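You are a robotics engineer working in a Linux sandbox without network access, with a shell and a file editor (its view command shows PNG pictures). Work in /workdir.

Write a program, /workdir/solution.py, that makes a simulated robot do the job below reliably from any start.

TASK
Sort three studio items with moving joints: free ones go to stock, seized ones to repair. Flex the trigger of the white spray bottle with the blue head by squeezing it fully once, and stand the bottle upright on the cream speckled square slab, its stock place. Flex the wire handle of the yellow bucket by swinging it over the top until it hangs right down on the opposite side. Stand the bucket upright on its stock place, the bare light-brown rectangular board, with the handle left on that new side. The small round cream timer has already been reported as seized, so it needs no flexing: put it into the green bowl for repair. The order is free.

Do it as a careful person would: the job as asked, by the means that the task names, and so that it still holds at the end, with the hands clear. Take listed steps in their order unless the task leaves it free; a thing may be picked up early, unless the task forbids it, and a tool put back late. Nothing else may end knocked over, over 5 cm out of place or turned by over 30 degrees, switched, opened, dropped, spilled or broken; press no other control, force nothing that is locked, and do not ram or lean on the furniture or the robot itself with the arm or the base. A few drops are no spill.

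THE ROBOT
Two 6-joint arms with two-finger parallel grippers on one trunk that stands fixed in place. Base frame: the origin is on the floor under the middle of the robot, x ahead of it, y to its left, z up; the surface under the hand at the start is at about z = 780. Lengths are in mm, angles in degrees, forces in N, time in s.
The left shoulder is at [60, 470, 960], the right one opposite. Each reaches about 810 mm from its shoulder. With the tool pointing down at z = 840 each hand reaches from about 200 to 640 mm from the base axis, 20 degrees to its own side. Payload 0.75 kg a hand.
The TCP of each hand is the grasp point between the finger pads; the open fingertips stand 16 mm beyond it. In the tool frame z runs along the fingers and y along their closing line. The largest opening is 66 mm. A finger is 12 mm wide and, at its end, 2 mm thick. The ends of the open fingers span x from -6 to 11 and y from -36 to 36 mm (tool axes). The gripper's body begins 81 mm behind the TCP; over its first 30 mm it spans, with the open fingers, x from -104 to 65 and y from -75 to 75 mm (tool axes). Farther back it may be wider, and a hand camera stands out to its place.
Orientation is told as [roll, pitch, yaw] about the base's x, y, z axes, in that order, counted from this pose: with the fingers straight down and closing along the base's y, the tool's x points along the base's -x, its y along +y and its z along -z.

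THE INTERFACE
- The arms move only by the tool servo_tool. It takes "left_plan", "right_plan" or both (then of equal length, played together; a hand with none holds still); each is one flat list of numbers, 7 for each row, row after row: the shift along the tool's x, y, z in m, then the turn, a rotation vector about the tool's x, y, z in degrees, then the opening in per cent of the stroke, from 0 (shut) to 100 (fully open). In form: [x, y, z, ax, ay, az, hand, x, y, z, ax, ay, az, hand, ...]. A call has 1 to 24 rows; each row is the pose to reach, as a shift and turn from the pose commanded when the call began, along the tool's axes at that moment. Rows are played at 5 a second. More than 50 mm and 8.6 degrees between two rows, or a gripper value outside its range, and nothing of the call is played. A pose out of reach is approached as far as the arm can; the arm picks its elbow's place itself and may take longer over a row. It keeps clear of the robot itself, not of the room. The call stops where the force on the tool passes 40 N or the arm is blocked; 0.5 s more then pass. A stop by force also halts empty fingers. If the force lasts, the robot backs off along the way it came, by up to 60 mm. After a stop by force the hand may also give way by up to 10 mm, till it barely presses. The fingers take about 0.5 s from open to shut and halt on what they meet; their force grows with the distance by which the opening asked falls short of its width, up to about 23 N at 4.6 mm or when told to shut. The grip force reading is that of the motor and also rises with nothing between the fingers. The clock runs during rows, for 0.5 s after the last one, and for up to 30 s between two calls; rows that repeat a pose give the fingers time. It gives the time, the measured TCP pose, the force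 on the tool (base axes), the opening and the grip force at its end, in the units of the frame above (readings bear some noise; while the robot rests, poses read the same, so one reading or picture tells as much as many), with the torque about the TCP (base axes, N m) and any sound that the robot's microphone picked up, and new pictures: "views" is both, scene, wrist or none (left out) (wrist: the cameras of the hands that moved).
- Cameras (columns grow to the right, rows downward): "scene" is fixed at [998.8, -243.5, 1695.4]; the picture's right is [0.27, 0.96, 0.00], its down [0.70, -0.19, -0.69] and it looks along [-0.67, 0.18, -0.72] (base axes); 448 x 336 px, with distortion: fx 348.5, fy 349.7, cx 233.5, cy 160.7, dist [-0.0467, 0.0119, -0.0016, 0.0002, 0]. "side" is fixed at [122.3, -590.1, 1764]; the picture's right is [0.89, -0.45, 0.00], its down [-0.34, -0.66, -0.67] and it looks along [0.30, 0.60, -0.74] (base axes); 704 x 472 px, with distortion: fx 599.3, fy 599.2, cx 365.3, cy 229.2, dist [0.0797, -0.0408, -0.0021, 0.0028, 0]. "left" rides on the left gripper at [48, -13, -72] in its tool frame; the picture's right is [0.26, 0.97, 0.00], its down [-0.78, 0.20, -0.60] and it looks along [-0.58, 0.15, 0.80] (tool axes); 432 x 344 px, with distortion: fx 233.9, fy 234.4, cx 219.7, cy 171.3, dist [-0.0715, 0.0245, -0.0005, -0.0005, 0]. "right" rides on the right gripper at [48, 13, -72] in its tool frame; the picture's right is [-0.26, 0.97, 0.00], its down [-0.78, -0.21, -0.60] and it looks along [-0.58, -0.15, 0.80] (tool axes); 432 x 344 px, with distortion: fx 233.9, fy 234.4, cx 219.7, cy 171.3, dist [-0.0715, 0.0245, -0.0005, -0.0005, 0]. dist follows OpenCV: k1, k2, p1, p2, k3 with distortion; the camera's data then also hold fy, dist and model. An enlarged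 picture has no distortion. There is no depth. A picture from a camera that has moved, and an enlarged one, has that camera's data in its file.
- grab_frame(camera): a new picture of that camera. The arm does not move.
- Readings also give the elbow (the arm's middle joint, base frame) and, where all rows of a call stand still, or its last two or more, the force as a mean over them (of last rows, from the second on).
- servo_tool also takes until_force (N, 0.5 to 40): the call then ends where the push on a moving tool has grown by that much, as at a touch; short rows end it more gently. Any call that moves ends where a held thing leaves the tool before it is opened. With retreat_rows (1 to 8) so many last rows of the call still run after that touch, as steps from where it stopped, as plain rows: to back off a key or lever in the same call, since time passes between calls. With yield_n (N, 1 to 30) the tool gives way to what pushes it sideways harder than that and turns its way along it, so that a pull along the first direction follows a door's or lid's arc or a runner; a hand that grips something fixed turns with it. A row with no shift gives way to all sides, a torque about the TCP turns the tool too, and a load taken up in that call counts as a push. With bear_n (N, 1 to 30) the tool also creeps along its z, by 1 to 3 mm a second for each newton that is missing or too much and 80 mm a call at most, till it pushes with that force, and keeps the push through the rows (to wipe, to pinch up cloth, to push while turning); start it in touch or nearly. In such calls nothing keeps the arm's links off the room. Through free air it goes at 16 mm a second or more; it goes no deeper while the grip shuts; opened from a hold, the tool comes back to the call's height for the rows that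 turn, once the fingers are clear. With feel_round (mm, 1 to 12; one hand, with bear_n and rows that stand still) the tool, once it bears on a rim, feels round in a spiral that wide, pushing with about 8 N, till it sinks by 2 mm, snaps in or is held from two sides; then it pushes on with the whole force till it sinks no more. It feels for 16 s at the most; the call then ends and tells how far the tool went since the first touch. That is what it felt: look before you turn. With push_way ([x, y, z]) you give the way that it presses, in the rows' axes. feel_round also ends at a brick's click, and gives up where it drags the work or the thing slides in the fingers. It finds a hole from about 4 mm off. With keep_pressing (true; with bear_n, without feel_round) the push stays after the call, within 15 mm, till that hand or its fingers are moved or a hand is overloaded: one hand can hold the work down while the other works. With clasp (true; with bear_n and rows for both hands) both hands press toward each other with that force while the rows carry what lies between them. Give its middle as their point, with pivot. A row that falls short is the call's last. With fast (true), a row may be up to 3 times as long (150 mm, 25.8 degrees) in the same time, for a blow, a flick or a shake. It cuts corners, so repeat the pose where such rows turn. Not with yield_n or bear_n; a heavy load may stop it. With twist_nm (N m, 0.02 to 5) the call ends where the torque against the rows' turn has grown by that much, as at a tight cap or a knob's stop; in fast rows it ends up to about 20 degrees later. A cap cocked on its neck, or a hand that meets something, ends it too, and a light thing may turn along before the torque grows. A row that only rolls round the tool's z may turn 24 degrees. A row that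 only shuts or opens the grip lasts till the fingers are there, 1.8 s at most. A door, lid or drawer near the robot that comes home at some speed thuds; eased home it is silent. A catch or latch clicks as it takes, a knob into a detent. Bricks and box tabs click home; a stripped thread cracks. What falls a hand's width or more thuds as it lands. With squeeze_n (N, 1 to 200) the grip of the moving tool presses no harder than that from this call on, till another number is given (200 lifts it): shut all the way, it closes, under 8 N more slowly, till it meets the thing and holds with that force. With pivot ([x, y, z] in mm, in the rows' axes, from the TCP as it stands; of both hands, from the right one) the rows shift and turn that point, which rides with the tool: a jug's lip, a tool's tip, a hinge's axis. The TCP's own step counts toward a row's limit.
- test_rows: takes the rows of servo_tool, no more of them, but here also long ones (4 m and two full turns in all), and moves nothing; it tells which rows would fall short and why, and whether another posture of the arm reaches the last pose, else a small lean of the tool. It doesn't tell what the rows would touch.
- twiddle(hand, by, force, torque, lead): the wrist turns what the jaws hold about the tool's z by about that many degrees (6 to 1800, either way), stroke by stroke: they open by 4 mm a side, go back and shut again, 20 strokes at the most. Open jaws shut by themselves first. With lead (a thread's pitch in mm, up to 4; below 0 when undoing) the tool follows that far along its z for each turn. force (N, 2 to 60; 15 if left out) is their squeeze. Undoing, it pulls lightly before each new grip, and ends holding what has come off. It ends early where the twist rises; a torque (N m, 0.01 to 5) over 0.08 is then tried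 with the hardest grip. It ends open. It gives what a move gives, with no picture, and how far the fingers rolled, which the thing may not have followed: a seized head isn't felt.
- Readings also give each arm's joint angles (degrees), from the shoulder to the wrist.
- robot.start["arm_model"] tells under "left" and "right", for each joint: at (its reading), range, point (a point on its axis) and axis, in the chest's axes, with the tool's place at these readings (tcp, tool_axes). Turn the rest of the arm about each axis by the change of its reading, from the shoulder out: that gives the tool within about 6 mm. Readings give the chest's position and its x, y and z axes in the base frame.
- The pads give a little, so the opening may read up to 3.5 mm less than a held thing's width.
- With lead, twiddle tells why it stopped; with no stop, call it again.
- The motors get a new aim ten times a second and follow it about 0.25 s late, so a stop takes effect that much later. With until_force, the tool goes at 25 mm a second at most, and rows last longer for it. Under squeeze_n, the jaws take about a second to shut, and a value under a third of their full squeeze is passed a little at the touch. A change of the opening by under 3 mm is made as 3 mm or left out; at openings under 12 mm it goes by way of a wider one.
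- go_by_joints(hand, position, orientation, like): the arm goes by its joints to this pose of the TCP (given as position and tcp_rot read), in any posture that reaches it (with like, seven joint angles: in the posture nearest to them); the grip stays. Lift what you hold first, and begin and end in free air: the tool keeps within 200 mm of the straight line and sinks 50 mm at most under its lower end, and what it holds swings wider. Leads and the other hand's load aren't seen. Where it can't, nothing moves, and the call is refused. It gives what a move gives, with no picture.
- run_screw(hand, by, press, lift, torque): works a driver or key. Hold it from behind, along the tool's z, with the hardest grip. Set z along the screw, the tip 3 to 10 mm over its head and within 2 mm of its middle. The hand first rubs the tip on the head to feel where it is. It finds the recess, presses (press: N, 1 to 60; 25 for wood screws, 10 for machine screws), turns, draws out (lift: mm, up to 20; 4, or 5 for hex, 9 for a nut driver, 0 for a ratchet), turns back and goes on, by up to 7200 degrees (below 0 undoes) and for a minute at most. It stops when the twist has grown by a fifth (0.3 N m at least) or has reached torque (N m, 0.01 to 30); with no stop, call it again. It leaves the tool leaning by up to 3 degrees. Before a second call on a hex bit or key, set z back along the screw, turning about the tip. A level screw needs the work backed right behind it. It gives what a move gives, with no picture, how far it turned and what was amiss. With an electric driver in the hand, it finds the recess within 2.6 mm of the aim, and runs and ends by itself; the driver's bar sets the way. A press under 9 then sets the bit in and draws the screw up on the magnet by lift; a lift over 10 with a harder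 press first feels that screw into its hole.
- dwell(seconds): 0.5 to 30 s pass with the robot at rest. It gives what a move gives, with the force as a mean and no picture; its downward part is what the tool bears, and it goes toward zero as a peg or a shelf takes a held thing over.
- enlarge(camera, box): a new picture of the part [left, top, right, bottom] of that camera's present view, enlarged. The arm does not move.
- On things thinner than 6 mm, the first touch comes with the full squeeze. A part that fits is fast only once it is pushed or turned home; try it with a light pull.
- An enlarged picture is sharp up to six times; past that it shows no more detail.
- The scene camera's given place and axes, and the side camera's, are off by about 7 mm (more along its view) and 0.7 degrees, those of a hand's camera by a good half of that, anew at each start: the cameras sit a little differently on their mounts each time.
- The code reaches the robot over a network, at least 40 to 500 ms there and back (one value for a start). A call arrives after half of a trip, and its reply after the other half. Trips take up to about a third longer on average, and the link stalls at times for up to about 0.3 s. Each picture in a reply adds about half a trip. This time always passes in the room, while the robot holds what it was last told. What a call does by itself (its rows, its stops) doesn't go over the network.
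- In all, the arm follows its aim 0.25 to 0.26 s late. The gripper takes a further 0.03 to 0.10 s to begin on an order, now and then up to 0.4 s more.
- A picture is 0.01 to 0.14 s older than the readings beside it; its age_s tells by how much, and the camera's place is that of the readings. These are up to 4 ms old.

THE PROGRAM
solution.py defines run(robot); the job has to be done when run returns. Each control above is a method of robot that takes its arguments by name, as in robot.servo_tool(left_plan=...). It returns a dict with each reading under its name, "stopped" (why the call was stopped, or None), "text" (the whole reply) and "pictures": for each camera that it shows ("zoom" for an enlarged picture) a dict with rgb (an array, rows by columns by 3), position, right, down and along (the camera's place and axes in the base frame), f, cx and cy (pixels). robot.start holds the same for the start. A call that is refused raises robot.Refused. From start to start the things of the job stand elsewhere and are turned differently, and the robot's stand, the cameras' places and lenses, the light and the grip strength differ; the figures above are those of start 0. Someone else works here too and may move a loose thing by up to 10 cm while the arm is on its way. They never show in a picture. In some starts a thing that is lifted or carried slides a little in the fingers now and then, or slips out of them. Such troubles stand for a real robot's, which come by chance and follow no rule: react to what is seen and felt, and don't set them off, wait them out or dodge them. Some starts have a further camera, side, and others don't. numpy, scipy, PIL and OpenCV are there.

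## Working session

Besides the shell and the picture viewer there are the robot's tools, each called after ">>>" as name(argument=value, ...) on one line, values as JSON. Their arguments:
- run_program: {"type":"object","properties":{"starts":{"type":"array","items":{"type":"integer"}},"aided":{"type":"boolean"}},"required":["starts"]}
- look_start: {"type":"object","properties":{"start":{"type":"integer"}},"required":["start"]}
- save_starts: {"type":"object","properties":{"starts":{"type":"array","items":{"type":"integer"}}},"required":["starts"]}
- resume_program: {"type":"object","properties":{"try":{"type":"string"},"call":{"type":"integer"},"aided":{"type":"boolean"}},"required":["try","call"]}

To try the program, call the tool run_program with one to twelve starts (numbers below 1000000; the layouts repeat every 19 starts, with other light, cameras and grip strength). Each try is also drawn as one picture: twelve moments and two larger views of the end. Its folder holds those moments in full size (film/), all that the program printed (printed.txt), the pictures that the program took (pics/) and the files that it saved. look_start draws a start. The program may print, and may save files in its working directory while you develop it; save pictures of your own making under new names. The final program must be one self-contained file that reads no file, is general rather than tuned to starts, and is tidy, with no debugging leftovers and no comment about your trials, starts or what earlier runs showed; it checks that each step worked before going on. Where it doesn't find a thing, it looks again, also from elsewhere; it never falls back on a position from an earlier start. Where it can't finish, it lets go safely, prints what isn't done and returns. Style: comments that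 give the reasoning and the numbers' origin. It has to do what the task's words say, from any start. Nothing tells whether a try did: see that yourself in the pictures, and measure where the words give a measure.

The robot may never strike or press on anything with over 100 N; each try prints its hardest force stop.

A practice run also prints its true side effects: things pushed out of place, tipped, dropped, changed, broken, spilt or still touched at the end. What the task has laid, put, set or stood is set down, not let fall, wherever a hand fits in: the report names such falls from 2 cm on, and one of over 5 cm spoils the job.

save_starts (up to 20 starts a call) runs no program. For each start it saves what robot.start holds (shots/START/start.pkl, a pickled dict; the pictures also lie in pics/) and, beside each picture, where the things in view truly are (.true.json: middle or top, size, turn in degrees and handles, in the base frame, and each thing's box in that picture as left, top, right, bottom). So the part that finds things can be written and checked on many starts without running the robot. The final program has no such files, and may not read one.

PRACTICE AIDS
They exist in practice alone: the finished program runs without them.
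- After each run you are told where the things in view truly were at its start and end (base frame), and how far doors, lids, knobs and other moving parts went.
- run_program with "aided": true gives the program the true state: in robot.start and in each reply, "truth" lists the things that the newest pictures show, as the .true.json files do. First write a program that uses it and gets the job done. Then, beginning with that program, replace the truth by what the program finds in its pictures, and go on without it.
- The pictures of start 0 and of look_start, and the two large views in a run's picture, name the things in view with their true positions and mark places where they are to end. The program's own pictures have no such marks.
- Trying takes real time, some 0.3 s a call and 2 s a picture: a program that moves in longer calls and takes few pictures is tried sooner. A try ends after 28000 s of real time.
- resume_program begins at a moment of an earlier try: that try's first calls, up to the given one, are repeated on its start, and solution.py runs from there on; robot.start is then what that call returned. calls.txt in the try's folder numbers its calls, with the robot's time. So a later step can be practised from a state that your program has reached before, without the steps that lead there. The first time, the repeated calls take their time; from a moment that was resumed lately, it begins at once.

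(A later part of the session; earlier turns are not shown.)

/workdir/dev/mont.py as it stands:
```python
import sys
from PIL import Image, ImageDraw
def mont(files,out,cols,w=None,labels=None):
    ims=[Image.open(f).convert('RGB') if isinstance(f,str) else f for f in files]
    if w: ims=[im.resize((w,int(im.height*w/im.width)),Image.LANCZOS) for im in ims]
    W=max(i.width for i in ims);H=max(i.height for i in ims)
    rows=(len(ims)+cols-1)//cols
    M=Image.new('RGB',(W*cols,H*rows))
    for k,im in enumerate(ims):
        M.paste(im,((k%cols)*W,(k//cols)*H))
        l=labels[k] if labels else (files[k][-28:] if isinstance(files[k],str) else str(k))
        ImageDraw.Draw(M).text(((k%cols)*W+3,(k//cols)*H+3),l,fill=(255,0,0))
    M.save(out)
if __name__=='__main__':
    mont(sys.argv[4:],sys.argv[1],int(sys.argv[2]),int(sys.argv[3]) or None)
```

View /workdir/runs/086_start3006/film.png

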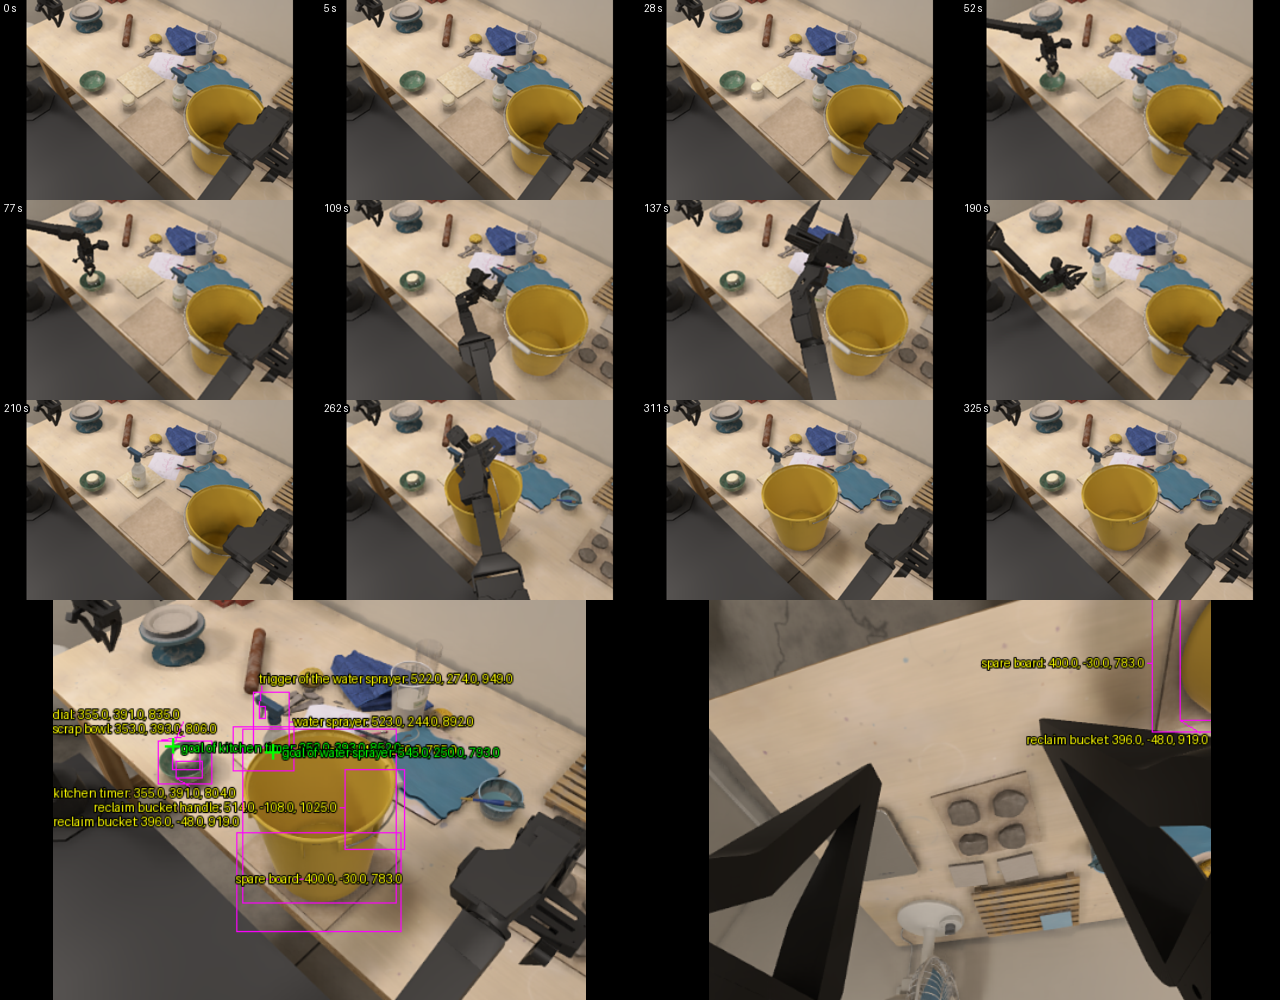

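>>> run_program(starts=[3011,3012,3013,3014,3015,3016,3017,3018,3019,3020])

```text
start 3011: the program ran to its end; ended at 448 s after 370 calls; force stops 0; side effects: none; picture: runs/087_start3011/film.png
truly, at the start (base frame, mm): kitchen timer middle [273.0, 227.0, 797.0], turned 109.0 degrees; scrap bowl middle [302.0, 491.0, 806.0], turned 40.0 degrees; reclaim bucket handle middle [297.0, -240.0, 1018.0], turned to 93.0 degrees (shut 93.0, open -93.0); trigger of the water sprayer middle [520.0, 92.0, 939.0], turned to -0.0 degrees (shut 0.0, open 22.0); water sprayer middle [520.0, 63.0, 882.0], turned -90.0 degrees; kiln shelf middle [494.0, 289.0, 785.0], turned 87.0 degrees; reclaim bucket middle [430.0, -240.0, 912.0], turned -90.0 degrees; spare board middle [350.0, 20.0, 783.0], turned -90.0 degrees; dial middle [273.0, 227.0, 828.0], turned to 0.0 degrees (shut 0.0, open 355.0); pat of clay middle [553.0, -496.0, 800.0], turned -2.0 degrees; pat of clay middle [553.0, -400.0, 800.0], turned -90.0 degrees
truly, at the end (base frame, mm): kitchen timer middle [303.0, 489.0, 804.0], turned 163.0 degrees; scrap bowl middle [302.0, 491.0, 806.0], turned 40.0 degrees; reclaim bucket handle middle [480.0, 7.0, 1025.0], turned to -93.0 degrees (shut 93.0, open -93.0); trigger of the water sprayer middle [469.0, 317.0, 949.0], turned to -0.0 degrees (shut 0.0, open 22.0); water sprayer middle [468.0, 288.0, 892.0], turned -92.0 degrees; kiln shelf middle [494.0, 289.0, 785.0], turned 87.0 degrees; reclaim bucket middle [347.0, 13.0, 919.0], turned -93.0 degrees; spare board middle [350.0, 20.0, 783.0], turned -90.0 degrees; dial middle [303.0, 489.0, 835.0], turned to 0.0 degrees (shut 0.0, open 355.0); pat of clay middle [553.0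, -496.0, 800.0], turned -2.0 degrees; pat of clay middle [553.0, -400.0, 800.0], turned -90.0 degrees
truly, parts that move: reclaim bucket handle turns from 93 (shut) to -93 (open) degrees: 93 at the start, -93 to 93 on the way, -93 at the end; trigger of the water sprayer turns from 0 (shut) to 22 (open) degrees: -0 at the start, -0 to 22 on the way, -0 at the end; dial turns from 0 (shut) to 355 (open) degrees: 0 at the start, 0 to 0 on the way, 0 at the end
done: timer into the bowl
done: spray bottle flexed and on the slab
bucket handle swung over and bucket on the board: the right arm was stopped: stopped in row 13 (right hand): the held thing left the tool; the commanded pose is now the measured one; looking again
done: bucket handle swung over and bucket on the board

start 3012: the program ran to its end; ended at 304 s after 294 calls; force stops 0; side effects: none; picture: runs/087_start3012/film.png
truly, at the start (base frame, mm): kitchen timer middle [373.0, 285.0, 797.0], turned 162.0 degrees; scrap bowl middle [339.0, 500.0, 806.0], turned -101.0 degrees; reclaim bucket handle middle [297.0, -240.0, 1018.0], turned to 93.0 degrees (shut 93.0, open -93.0); trigger of the water sprayer middle [520.0, 92.0, 939.0], turned to -0.0 degrees (shut 0.0, open 22.0); water sprayer middle [520.0, 63.0, 882.0], turned -90.0 degrees; kiln shelf middle [527.0, 269.0, 785.0], turned 94.0 degrees; reclaim bucket middle [430.0, -240.0, 912.0], turned -90.0 degrees; spare board middle [350.0, 20.0, 783.0], turned -90.0 degrees; dial middle [373.0, 285.0, 828.0], turned to 0.0 degrees (shut 0.0, open 355.0); pat of clay middle [553.0, -496.0, 800.0], turned -2.0 degrees; pat of clay middle [553.0, -400.0, 800.0], turned -90.0 degrees
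truly, at the end (base frame, mm): kitchen timer middle [342.0, 500.0, 804.0], turned -159.0 degrees; scrap bowl middle [339.0, 500.0, 806.0], turned -101.0 degrees; reclaim bucket handle middle [479.0, -25.0, 1025.0], turned to -93.0 degrees (shut 93.0, open -93.0); trigger of the water sprayer middle [505.0, 301.0, 949.0], turned to -0.0 degrees (shut 0.0, open 22.0); water sprayer middle [504.0, 271.0, 892.0], turned -92.0 degrees; kiln shelf middle [527.0, 269.0, 785.0], turned 94.0 degrees; reclaim bucket middle [356.0, 25.0, 919.0], turned -112.0 degrees; spare board middle [350.0, 20.0, 783.0], turned -90.0 degrees; dial middle [342.0, 500.0, 835.0], turned to 0.0 degrees (shut 0.0, open 355.0); pat of clay middle [553.0, -496.0, 800.0], turned -2.0 degrees; pat of clay middle [553.0, -400.0, 800.0], turned -90.0 degrees
truly, parts that move: reclaim bucket handle turns from 93 (shut) to -93 (open) degrees: 93 at the start, -93 to 93 on the way, -93 at the end; trigger of the water sprayer turns from 0 (shut) to 22 (open) degrees: -0 at the start, -0 to 22 on the way, -0 at the end; dial turns from 0 (shut) to 355 (open) degrees: 0 at the start, 0 to 0 on the way, 0 at the end
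done: timer into the bowl
done: spray bottle flexed and on the slab
done: bucket handle swung over and bucket on the board

start 3013: the program ran to its end; ended at 302 s after 298 calls; force stops 0; side effects: none; picture: runs/087_start3013/film.png
truly, at the start (base frame, mm): kitchen timer middle [267.0, 285.0, 797.0], turned -44.0 degrees; scrap bowl middle [271.0, 427.0, 806.0], turned 3.0 degrees; reclaim bucket handle middle [297.0, -190.0, 1018.0], turned to 93.0 degrees (shut 93.0, open -93.0); trigger of the water sprayer middle [520.0, 142.0, 939.0], turned to -0.0 degrees (shut 0.0, open 22.0); water sprayer middle [520.0, 113.0, 882.0], turned -90.0 degrees; kiln shelf middle [479.0, 397.0, 785.0], turned 160.0 degrees; reclaim bucket middle [430.0, -190.0, 912.0], turned -90.0 degrees; spare board middle [350.0, 70.0, 783.0], turned -90.0 degrees; dial middle [267.0, 285.0, 828.0], turned to 0.0 degrees (shut 0.0, open 355.0); pat of clay middle [553.0, -446.0, 800.0], turned -2.0 degrees
truly, at the end (base frame, mm): kitchen timer middle [269.0, 427.0, 804.0], turned -15.0 degrees; scrap bowl middle [271.0, 427.0, 806.0], turned 3.0 degrees; reclaim bucket handle middle [452.0, -15.0, 1025.0], turned to -93.0 degrees (shut 93.0, open -93.0); trigger of the water sprayer middle [443.0, 425.0, 949.0], turned to -0.0 degrees (shut 0.0, open 22.0); water sprayer middle [452.0, 397.0, 892.0], turned -72.0 degrees; kiln shelf middle [479.0, 397.0, 785.0], turned 160.0 degrees; reclaim bucket middle [354.0, 75.0, 919.0], turned -133.0 degrees; spare board middle [350.0, 70.0, 783.0], turned -90.0 degrees; dial middle [269.0, 427.0, 835.0], turned to 0.0 degrees (shut 0.0, open 355.0); pat of clay middle [553.0, -446.0, 800.0], turned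 -2.0 degrees
truly, parts that move: reclaim bucket handle turns from 93 (shut) to -93 (open) degrees: 93 at the start, -93 to 93 on the way, -93 at the end; trigger of the water sprayer turns from 0 (shut) to 22 (open) degrees: -0 at the start, -0 to 22 on the way, -0 at the end; dial turns from 0 (shut) to 355 (open) degrees: 0 at the start, 0 to 0 on the way, 0 at the end
done: timer into the bowl
done: spray bottle flexed and on the slab
done: bucket handle swung over and bucket on the board

start 3014: the program ran to its end; ended at 336 s after 325 calls; force stops 0; side effects: none; picture: runs/087_start3014/film.png
truly, at the start (base frame, mm): kitchen timer middle [272.0, 221.0, 797.0], turned 138.0 degrees; scrap bowl middle [300.0, 360.0, 806.0], turned -90.0 degrees; reclaim bucket handle middle [297.0, -240.0, 1018.0], turned to 93.0 degrees (shut 93.0, open -93.0); trigger of the water sprayer middle [531.0, 71.0, 939.0], turned to -0.0 degrees (shut 0.0, open 22.0); water sprayer middle [528.0, 42.0, 882.0], turned -97.0 degrees; kiln shelf middle [499.0, 316.0, 785.0], turned 175.0 degrees; reclaim bucket middle [430.0, -240.0, 912.0], turned -90.0 degrees; spare board middle [350.0, 20.0, 783.0], turned -90.0 degrees; dial middle [272.0, 221.0, 828.0], turned to 0.0 degrees (shut 0.0, open 355.0); pat of clay middle [553.0, -496.0, 800.0], turned -2.0 degrees; pat of clay middle [553.0, -400.0, 800.0], turned -90.0 degrees
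truly, at the end (base frame, mm): kitchen timer middle [301.0, 360.0, 804.0], turned 163.0 degrees; scrap bowl middle [300.0, 360.0, 806.0], turned -90.0 degrees; reclaim bucket handle middle [481.0, -13.0, 1025.0], turned to -93.0 degrees (shut 93.0, open -93.0); trigger of the water sprayer middle [467.0, 344.0, 949.0], turned to -0.0 degrees (shut 0.0, open 22.0); water sprayer middle [473.0, 316.0, 892.0], turned -78.0 degrees; kiln shelf middle [499.0, 316.0, 785.0], turned 175.0 degrees; reclaim bucket middle [353.0, 21.0, 919.0], turned -105.0 degrees; spare board middle [350.0, 20.0, 783.0], turned -90.0 degrees; dial middle [301.0, 360.0, 835.0], turned to 0.0 degrees (shut 0.0, open 355.0); pat of clay middle [553.0, -496.0, 800.0], turned -2.0 degrees; pat of clay middle [553.0, -400.0, 800.0], turned -90.0 degrees
truly, parts that move: reclaim bucket handle turns from 93 (shut) to -93 (open) degrees: 93 at the start, -93 to 93 on the way, -93 at the end; trigger of the water sprayer turns from 0 (shut) to 22 (open) degrees: -0 at the start, -0 to 22 on the way, -0 at the end; dial turns from 0 (shut) to 355 (open) degrees: 0 at the start, 0 to 0 on the way, 0 at the end
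done: timer into the bowl
done: spray bottle flexed and on the slab
done: bucket handle swung over and bucket on the board

start 3015: the program ran to its end; ended at 309 s after 336 calls; force stops 0; side effects: none; picture: runs/087_start3015/film.png
truly, at the start (base frame, mm): kitchen timer middle [307.0, 208.0, 797.0], turned 171.0 degrees; scrap bowl middle [287.0, 426.0, 806.0], turned 15.0 degrees; reclaim bucket handle middle [297.0, -240.0, 1018.0], turned to 93.0 degrees (shut 93.0, open -93.0); trigger of the water sprayer middle [520.0, 92.0, 939.0], turned to -0.0 degrees (shut 0.0, open 22.0); water sprayer middle [520.0, 63.0, 882.0], turned -90.0 degrees; kiln shelf middle [534.0, 284.0, 785.0], turned -174.0 degrees; reclaim bucket middle [430.0, -240.0, 912.0], turned -90.0 degrees; spare board middle [350.0, 20.0, 783.0], turned -90.0 degrees; dial middle [307.0, 208.0, 828.0], turned to 0.0 degrees (shut 0.0, open 355.0); pat of clay middle [553.0, -496.0, 800.0], turned -2.0 degrees; pat of clay middle [553.0, -400.0, 800.0], turned -90.0 degrees
truly, at the end (base frame, mm): kitchen timer middle [290.0, 424.0, 804.0], turned -152.0 degrees; scrap bowl middle [288.0, 426.0, 806.0], turned 15.0 degrees; reclaim bucket handle middle [468.0, -34.0, 1025.0], turned to -93.0 degrees (shut 93.0, open -93.0); trigger of the water sprayer middle [517.0, 311.0, 949.0], turned to -0.0 degrees (shut 0.0, open 22.0); water sprayer middle [514.0, 282.0, 892.0], turned -95.0 degrees; kiln shelf middle [534.0, 284.0, 785.0], turned -174.0 degrees; reclaim bucket middle [350.0, 27.0, 919.0], turned -118.0 degrees; spare board middle [350.0, 20.0, 783.0], turned -90.0 degrees; dial middle [290.0, 424.0, 835.0], turned to 0.0 degrees (shut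 0.0, open 355.0); pat of clay middle [553.0, -496.0, 800.0], turned -2.0 degrees; pat of clay middle [553.0, -400.0, 800.0], turned -90.0 degrees
truly, parts that move: reclaim bucket handle turns from 93 (shut) to -93 (open) degrees: 93 at the start, -93 to 93 on the way, -93 at the end; trigger of the water sprayer turns from 0 (shut) to 22 (open) degrees: -0 at the start, -0 to 22 on the way, -0 at the end; dial turns from 0 (shut) to 355 (open) degrees: 0 at the start, 0 to 0 on the way, 0 at the end
done: timer into the bowl
done: spray bottle flexed and on the slab
done: bucket handle swung over and bucket on the board

start 3016: the program ran to its end; ended at 311 s after 302 calls; force stops 0; side effects: none; picture: runs/087_start3016/film.png
truly, at the start (base frame, mm): kitchen timer middle [300.0, 164.0, 797.0], turned -68.0 degrees; scrap bowl middle [350.0, 310.0, 806.0], turned -90.0 degrees; reclaim bucket handle middle [347.0, -290.0, 1018.0], turned to 93.0 degrees (shut 93.0, open -93.0); trigger of the water sprayer middle [570.0, 42.0, 939.0], turned to -0.0 degrees (shut 0.0, open 22.0); water sprayer middle [570.0, 13.0, 882.0], turned -90.0 degrees; kiln shelf middle [554.0, 264.0, 785.0], turned 83.0 degrees; reclaim bucket middle [480.0, -290.0, 912.0], turned -90.0 degrees; spare board middle [400.0, -30.0, 783.0], turned -90.0 degrees
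truly, at the end (base frame, mm): kitchen timer middle [348.0, 308.0, 804.0], turned -44.0 degrees; scrap bowl middle [350.0, 310.0, 806.0], turned -90.0 degrees; reclaim bucket handle middle [513.0, -101.0, 1025.0], turned to -93.0 degrees (shut 93.0, open -93.0); trigger of the water sprayer middle [535.0, 284.0, 949.0], turned to -0.0 degrees (shut 0.0, open 22.0); water sprayer middle [532.0, 254.0, 892.0], turned -96.0 degrees; kiln shelf middle [554.0, 264.0, 785.0], turned 83.0 degrees; reclaim bucket middle [399.0, -33.0, 919.0], turned -121.0 degrees; spare board middle [400.0, -30.0, 783.0], turned -90.0 degrees; dial middle [348.0, 308.0, 835.0], turned to 0.0 degrees (shut 0.0, open 355.0)
truly, parts that move: reclaim bucket handle turns from 93 (shut) to -93 (open) degrees: 93 at the start, -93 to 93 on the way, -93 at the end; trigger of the water sprayer turns from 0 (shut) to 22 (open) degrees: -0 at the start, -0 to 22 on the way, -0 at the end; dial turns from 0 (shut) to 355 (open) degrees: 0 at the start, 0 to 0 on the way, 0 at the end; left table drawer slides from 0 (shut) to 330 (open) mm: 0 at the start, 0 to 0 on the way, 0 at the end
done: timer into the bowl
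done: spray bottle flexed and on the slab
done: bucket handle swung over and bucket on the board

start 3017: the program ran to its end; ended at 337 s after 295 calls; force stops 0; side effects: none; picture: runs/087_start3017/film.png
truly, at the start (base frame, mm): kitchen timer middle [298.0, 233.0, 797.0], turned -168.0 degrees; scrap bowl middle [326.0, 359.0, 806.0], turned -179.0 degrees; reclaim bucket handle middle [347.0, -240.0, 1018.0], turned to 93.0 degrees (shut 93.0, open -93.0); trigger of the water sprayer middle [570.0, 92.0, 939.0], turned to -0.0 degrees (shut 0.0, open 22.0); water sprayer middle [570.0, 63.0, 882.0], turned -90.0 degrees; kiln shelf middle [545.0, 307.0, 785.0], turned 91.0 degrees; reclaim bucket middle [480.0, -240.0, 912.0], turned -90.0 degrees; spare board middle [400.0, 20.0, 783.0], turned -90.0 degrees; dial middle [298.0, 233.0, 828.0], turned to 0.0 degrees (shut 0.0, open 355.0)
truly, at the end (base frame, mm): kitchen timer middle [327.0, 359.0, 804.0], turned -144.0 degrees; scrap bowl middle [326.0, 359.0, 806.0], turned -179.0 degrees; reclaim bucket handle middle [533.0, -10.0, 1025.0], turned to -93.0 degrees (shut 93.0, open -93.0); trigger of the water sprayer middle [523.0, 328.0, 949.0], turned to -0.0 degrees (shut 0.0, open 22.0); water sprayer middle [520.0, 299.0, 892.0], turned -95.0 degrees; kiln shelf middle [545.0, 307.0, 785.0], turned 91.0 degrees; reclaim bucket middle [408.0, 33.0, 919.0], turned -109.0 degrees; spare board middle [400.0, 20.0, 783.0], turned -90.0 degrees; dial middle [327.0, 359.0, 835.0], turned to 0.0 degrees (shut 0.0, open 355.0)
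truly, parts that move: reclaim bucket handle turns from 93 (shut) to -93 (open) degrees: 93 at the start, -93 to 93 on the way, -93 at the end; trigger of the water sprayer turns from 0 (shut) to 22 (open) degrees: -0 at the start, -0 to 22 on the way, -0 at the end; dial turns from 0 (shut) to 355 (open) degrees: 0 at the start, 0 to 0 on the way, 0 at the end; left table drawer slides from 0 (shut) to 330 (open) mm: 0 at the start, 0 to 0 on the way, 0 at the end; right table drawer slides from 0 (shut) to 330 (open) mm: 0 at the start, 0 to 0 on the way, 0 at the end
done: timer into the bowl
done: spray bottle flexed and on the slab
bucket handle swung over and bucket on the board: the right hand can't reach [ 507.    3. 1134.]; looking again
done: bucket handle swung over and bucket on the board

start 3018: the program ran to its end; ended at 433 s after 349 calls; force stops 0; side effects: none; picture: runs/087_start3018/film.png
truly, at the start (base frame, mm): kitchen timer middle [368.0, 312.0, 797.0], turned -6.0 degrees; scrap bowl middle [432.0, 467.0, 806.0], turned 168.0 degrees; reclaim bucket handle middle [347.0, -240.0, 1018.0], turned to 93.0 degrees (shut 93.0, open -93.0); trigger of the water sprayer middle [570.0, 92.0, 939.0], turned to -0.0 degrees (shut 0.0, open 22.0); water sprayer middle [570.0, 63.0, 882.0], turned -90.0 degrees; kiln shelf middle [510.0, 270.0, 785.0], turned -90.0 degrees; reclaim bucket middle [480.0, -240.0, 912.0], turned -90.0 degrees; spare board middle [400.0, 20.0, 783.0], turned -90.0 degrees; dial middle [368.0, 312.0, 828.0], turned to 0.0 degrees (shut 0.0, open 355.0)
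truly, at the end (base frame, mm): kitchen timer middle [435.0, 463.0, 804.0], turned 23.0 degrees; scrap bowl middle [433.0, 467.0, 806.0], turned 168.0 degrees; reclaim bucket handle middle [510.0, -36.0, 1025.0], turned to -93.0 degrees (shut 93.0, open -93.0); trigger of the water sprayer middle [497.0, 299.0, 949.0], turned to -0.0 degrees (shut 0.0, open 22.0); water sprayer middle [492.0, 270.0, 892.0], turned -102.0 degrees; kiln shelf middle [510.0, 270.0, 785.0], turned -90.0 degrees; reclaim bucket middle [393.0, 27.0, 919.0], turned -118.0 degrees; spare board middle [400.0, 20.0, 783.0], turned -90.0 degrees; dial middle [435.0, 463.0, 835.0], turned to 0.0 degrees (shut 0.0, open 355.0)
truly, parts that move: reclaim bucket handle turns from 93 (shut) to -93 (open) degrees: 93 at the start, -93 to 93 on the way, -93 at the end; trigger of the water sprayer turns from 0 (shut) to 22 (open) degrees: -0 at the start, -0 to 22 on the way, -0 at the end; dial turns from 0 (shut) to 355 (open) degrees: 0 at the start, 0 to 0 on the way, 0 at the end; right table drawer slides from 0 (shut) to 330 (open) mm: 0 at the start, 0 to 0 on the way, 0 at the end
done: timer into the bowl
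done: spray bottle flexed and on the slab
done: bucket handle swung over and bucket on the board

start 3019: the program ran to its end; ended at 285 s after 299 calls; force stops 0; side effects: none; picture: runs/087_start3019/film.png
truly, at the start (base frame, mm): kitchen timer middle [303.0, 239.0, 797.0], turned 11.0 degrees; scrap bowl middle [282.0, 376.0, 806.0], turned 154.0 degrees; reclaim bucket handle middle [297.0, -240.0, 1018.0], turned to 93.0 degrees (shut 93.0, open -93.0); trigger of the water sprayer middle [520.0, 92.0, 939.0], turned to -0.0 degrees (shut 0.0, open 22.0); water sprayer middle [520.0, 63.0, 882.0], turned -90.0 degrees; kiln shelf middle [511.0, 278.0, 785.0], turned -1.0 degrees; reclaim bucket middle [430.0, -240.0, 912.0], turned -90.0 degrees; spare board middle [350.0, 20.0, 783.0], turned -90.0 degrees; dial middle [303.0, 239.0, 828.0], turned to 0.0 degrees (shut 0.0, open 355.0); pat of clay middle [553.0, -496.0, 800.0], turned -2.0 degrees; pat of clay middle [553.0, -400.0, 800.0], turned -90.0 degrees
truly, at the end (base frame, mm): kitchen timer middle [284.0, 375.0, 804.0], turned 34.0 degrees; scrap bowl middle [282.0, 376.0, 806.0], turned 154.0 degrees; reclaim bucket handle middle [468.0, -34.0, 1025.0], turned to -93.0 degrees (shut 93.0, open -93.0); trigger of the water sprayer middle [485.0, 306.0, 949.0], turned to -0.0 degrees (shut 0.0, open 22.0); water sprayer middle [489.0, 277.0, 892.0], turned -83.0 degrees; kiln shelf middle [511.0, 278.0, 785.0], turned -1.0 degrees; reclaim bucket middle [348.0, 21.0, 919.0], turned -115.0 degrees; spare board middle [350.0, 20.0, 783.0], turned -90.0 degrees; dial middle [284.0, 375.0, 835.0], turned to 0.0 degrees (shut 0.0, open 355.0); pat of clay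 middle [553.0, -496.0, 800.0], turned -2.0 degrees; pat of clay middle [553.0, -400.0, 800.0], turned -90.0 degrees
truly, parts that move: reclaim bucket handle turns from 93 (shut) to -93 (open) degrees: 93 at the start, -93 to 93 on the way, -93 at the end; trigger of the water sprayer turns from 0 (shut) to 22 (open) degrees: -0 at the start, -0 to 22 on the way, -0 at the end; dial turns from 0 (shut) to 355 (open) degrees: 0 at the start, 0 to 0 on the way, 0 at the end
done: timer into the bowl
done: spray bottle flexed and on the slab
done: bucket handle swung over and bucket on the board

start 3020: the program ran to its end; ended at 298 s after 297 calls; force stops 0; side effects: none; picture: runs/087_start3020/film.png
truly, at the start (base frame, mm): kitchen timer middle [330.0, 155.0, 797.0], turned 57.0 degrees; scrap bowl middle [399.0, 344.0, 806.0], turned 9.0 degrees; reclaim bucket handle middle [347.0, -390.0, 1018.0], turned to 93.0 degrees (shut 93.0, open -93.0); trigger of the water sprayer middle [570.0, -58.0, 939.0], turned to -0.0 degrees (shut 0.0, open 22.0); water sprayer middle [570.0, -87.0, 882.0], turned -90.0 degrees; kiln shelf middle [491.0, 144.0, 785.0], turned 175.0 degrees; reclaim bucket middle [480.0, -390.0, 912.0], turned -90.0 degrees; spare board middle [400.0, -130.0, 783.0], turned -90.0 degrees
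truly, at the end (base frame, mm): kitchen timer middle [403.0, 343.0, 804.0], turned 89.0 degrees; scrap bowl middle [400.0, 344.0, 806.0], turned 9.0 degrees; reclaim bucket handle middle [520.0, -181.0, 1025.0], turned to -93.0 degrees (shut 93.0, open -93.0); trigger of the water sprayer middle [436.0, 171.0, 949.0], turned to -0.0 degrees (shut 0.0, open 22.0); water sprayer middle [453.0, 147.0, 892.0], turned -55.0 degrees; kiln shelf middle [491.0, 144.0, 785.0], turned 175.0 degrees; reclaim bucket middle [401.0, -121.0, 919.0], turned -117.0 degrees; spare board middle [400.0, -130.0, 783.0], turned -90.0 degrees; dial middle [403.0, 343.0, 835.0], turned to 0.0 degrees (shut 0.0, open 355.0)
truly, parts that move: reclaim bucket handle turns from 93 (shut) to -93 (open) degrees: 93 at the start, -93 to 93 on the way, -93 at the end; trigger of the water sprayer turns from 0 (shut) to 22 (open) degrees: -0 at the start, -0 to 22 on the way, -0 at the end; dial turns from 0 (shut) to 355 (open) degrees: 0 at the start, 0 to 0 on the way, 0 at the end
done: timer into the bowl
done: spray bottle flexed and on the slab
done: bucket handle swung over and bucket on the board
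```

```bash
cd /workdir/runs; for r in 087_start3017 087_start3011; do ls $r/film | tr '\n' ' '; echo; awk '{print $2,$4}' $r/calls.txt | tail -22 | tr '\n' ';'; echo; ls $r/pics | grep png | tail -32 | tr '\n' ' '; echo; done
```

```text
00_0s.png 01_10s.png 02_35s.png 03_80s.png 04_111s.png 05_149s.png 06_210s.png 07_230s.png 08_281s.png 09_291s.png 10_324s.png 11_337s.png 
315.7 servo_tool;318.2 servo_tool;322.4 servo_tool;322.5 grab_frame;322.8 enlarge;323.1 grab_frame;323.4 enlarge;323.8 grab_frame;324.1 enlarge;324.4 grab_frame;324.7 enlarge;325.0 grab_frame;325.3 enlarge;325.7 grab_frame;326.0 enlarge;330.8 servo_tool;331.0 grab_frame;331.5 grab_frame;331.9 enlarge;332.2 grab_frame;332.5 enlarge;337.3 servo_tool;
273_zoom.png 274_side.png 275_zoom.png 279_scene.png 280_zoom.png 281_scene.png 282_zoom.png 283_side.png 284_zoom.png 292_right.png 294_right.png 296_right.png 299_right.png 301_right.png 303_right.png 307_scene.png 308_zoom.png 309_side.png 310_zoom.png 311_scene.png 312_zoom.png 313_side.png 314_zoom.png 315_scene.png 316_zoom.png 317_side.png 318_zoom.png 320_left.png 321_side.png 322_zoom.png 323_scene.png 324_zoom.png 
00_0s.png 01_21s.png 02_58s.png 03_105s.png 04_159s.png 05_231s.png 06_264s.png 07_331s.png 08_385s.png 09_399s.png 10_426s.png 11_448s.png 
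427.3 enlarge;427.7 grab_frame;428.2 enlarge;428.6 enlarge;429.1 enlarge;429.5 grab_frame;429.9 enlarge;430.3 grab_frame;430.7 enlarge;431.1 grab_frame;431.5 enlarge;431.9 grab_frame;432.4 enlarge;432.8 grab_frame;433.1 enlarge;433.5 grab_frame;433.9 enlarge;439.7 servo_tool;440.7 servo_tool;441.0 grab_frame;446.8 servo_tool;447.8 servo_tool;
354_zoom.png 355_scene.png 356_zoom.png 357_side.png 358_zoom.png 359_scene.png 360_zoom.png 376_side.png 377_zoom.png 378_scene.png 379_zoom.png 380_scene.png 381_zoom.png 382_zoom.png 383_zoom.png 384_side.png 385_zoom.png 386_zoom.png 387_zoom.png 388_scene.png 389_zoom.png 390_side.png 391_zoom.png 392_scene.png 393_zoom.png 394_side.png 395_zoom.png 396_scene.png 397_zoom.png 398_side.png 399_zoom.png 402_right.png 
```

View /workdir/runs/087_start3011/film.png

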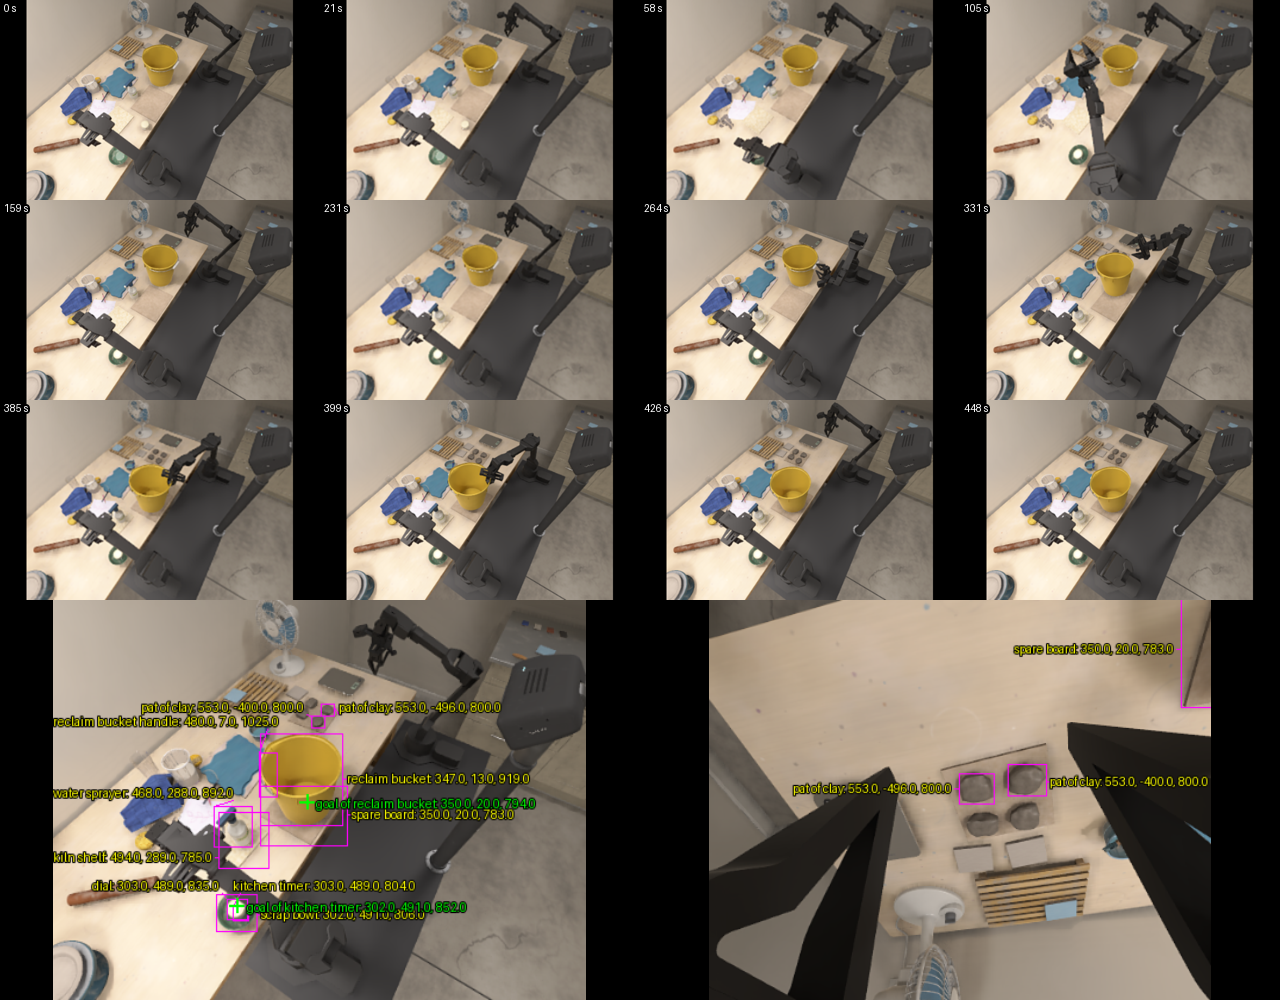

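```bash
cd /workdir/dev; R=../runs/087_start3017; python3 mont.py m.png 3 400 $R/pics/299_right.png $R/pics/301_right.png $R/pics/303_right.png $R/film/09_291s.png $R/pics/308_zoom.png $R/film/11_337s.png; sed -n 262,276p $R/calls.txt | tr '\n' ';'
```

```text
262 301.9 s servo_tool;263 302.1 s grab_frame;264 304.5 s servo_tool;265 304.7 s grab_frame;266 306.7 s servo_tool;267 306.8 s grab_frame;268 308.8 s servo_tool;269 309.0 s grab_frame;270 311.0 s servo_tool;271 311.1 s grab_frame;272 312.9 s servo_tool;273 313.1 s grab_frame;274 315.7 s servo_tool;275 318.2 s servo_tool;276 322.4 s servo_tool;
```

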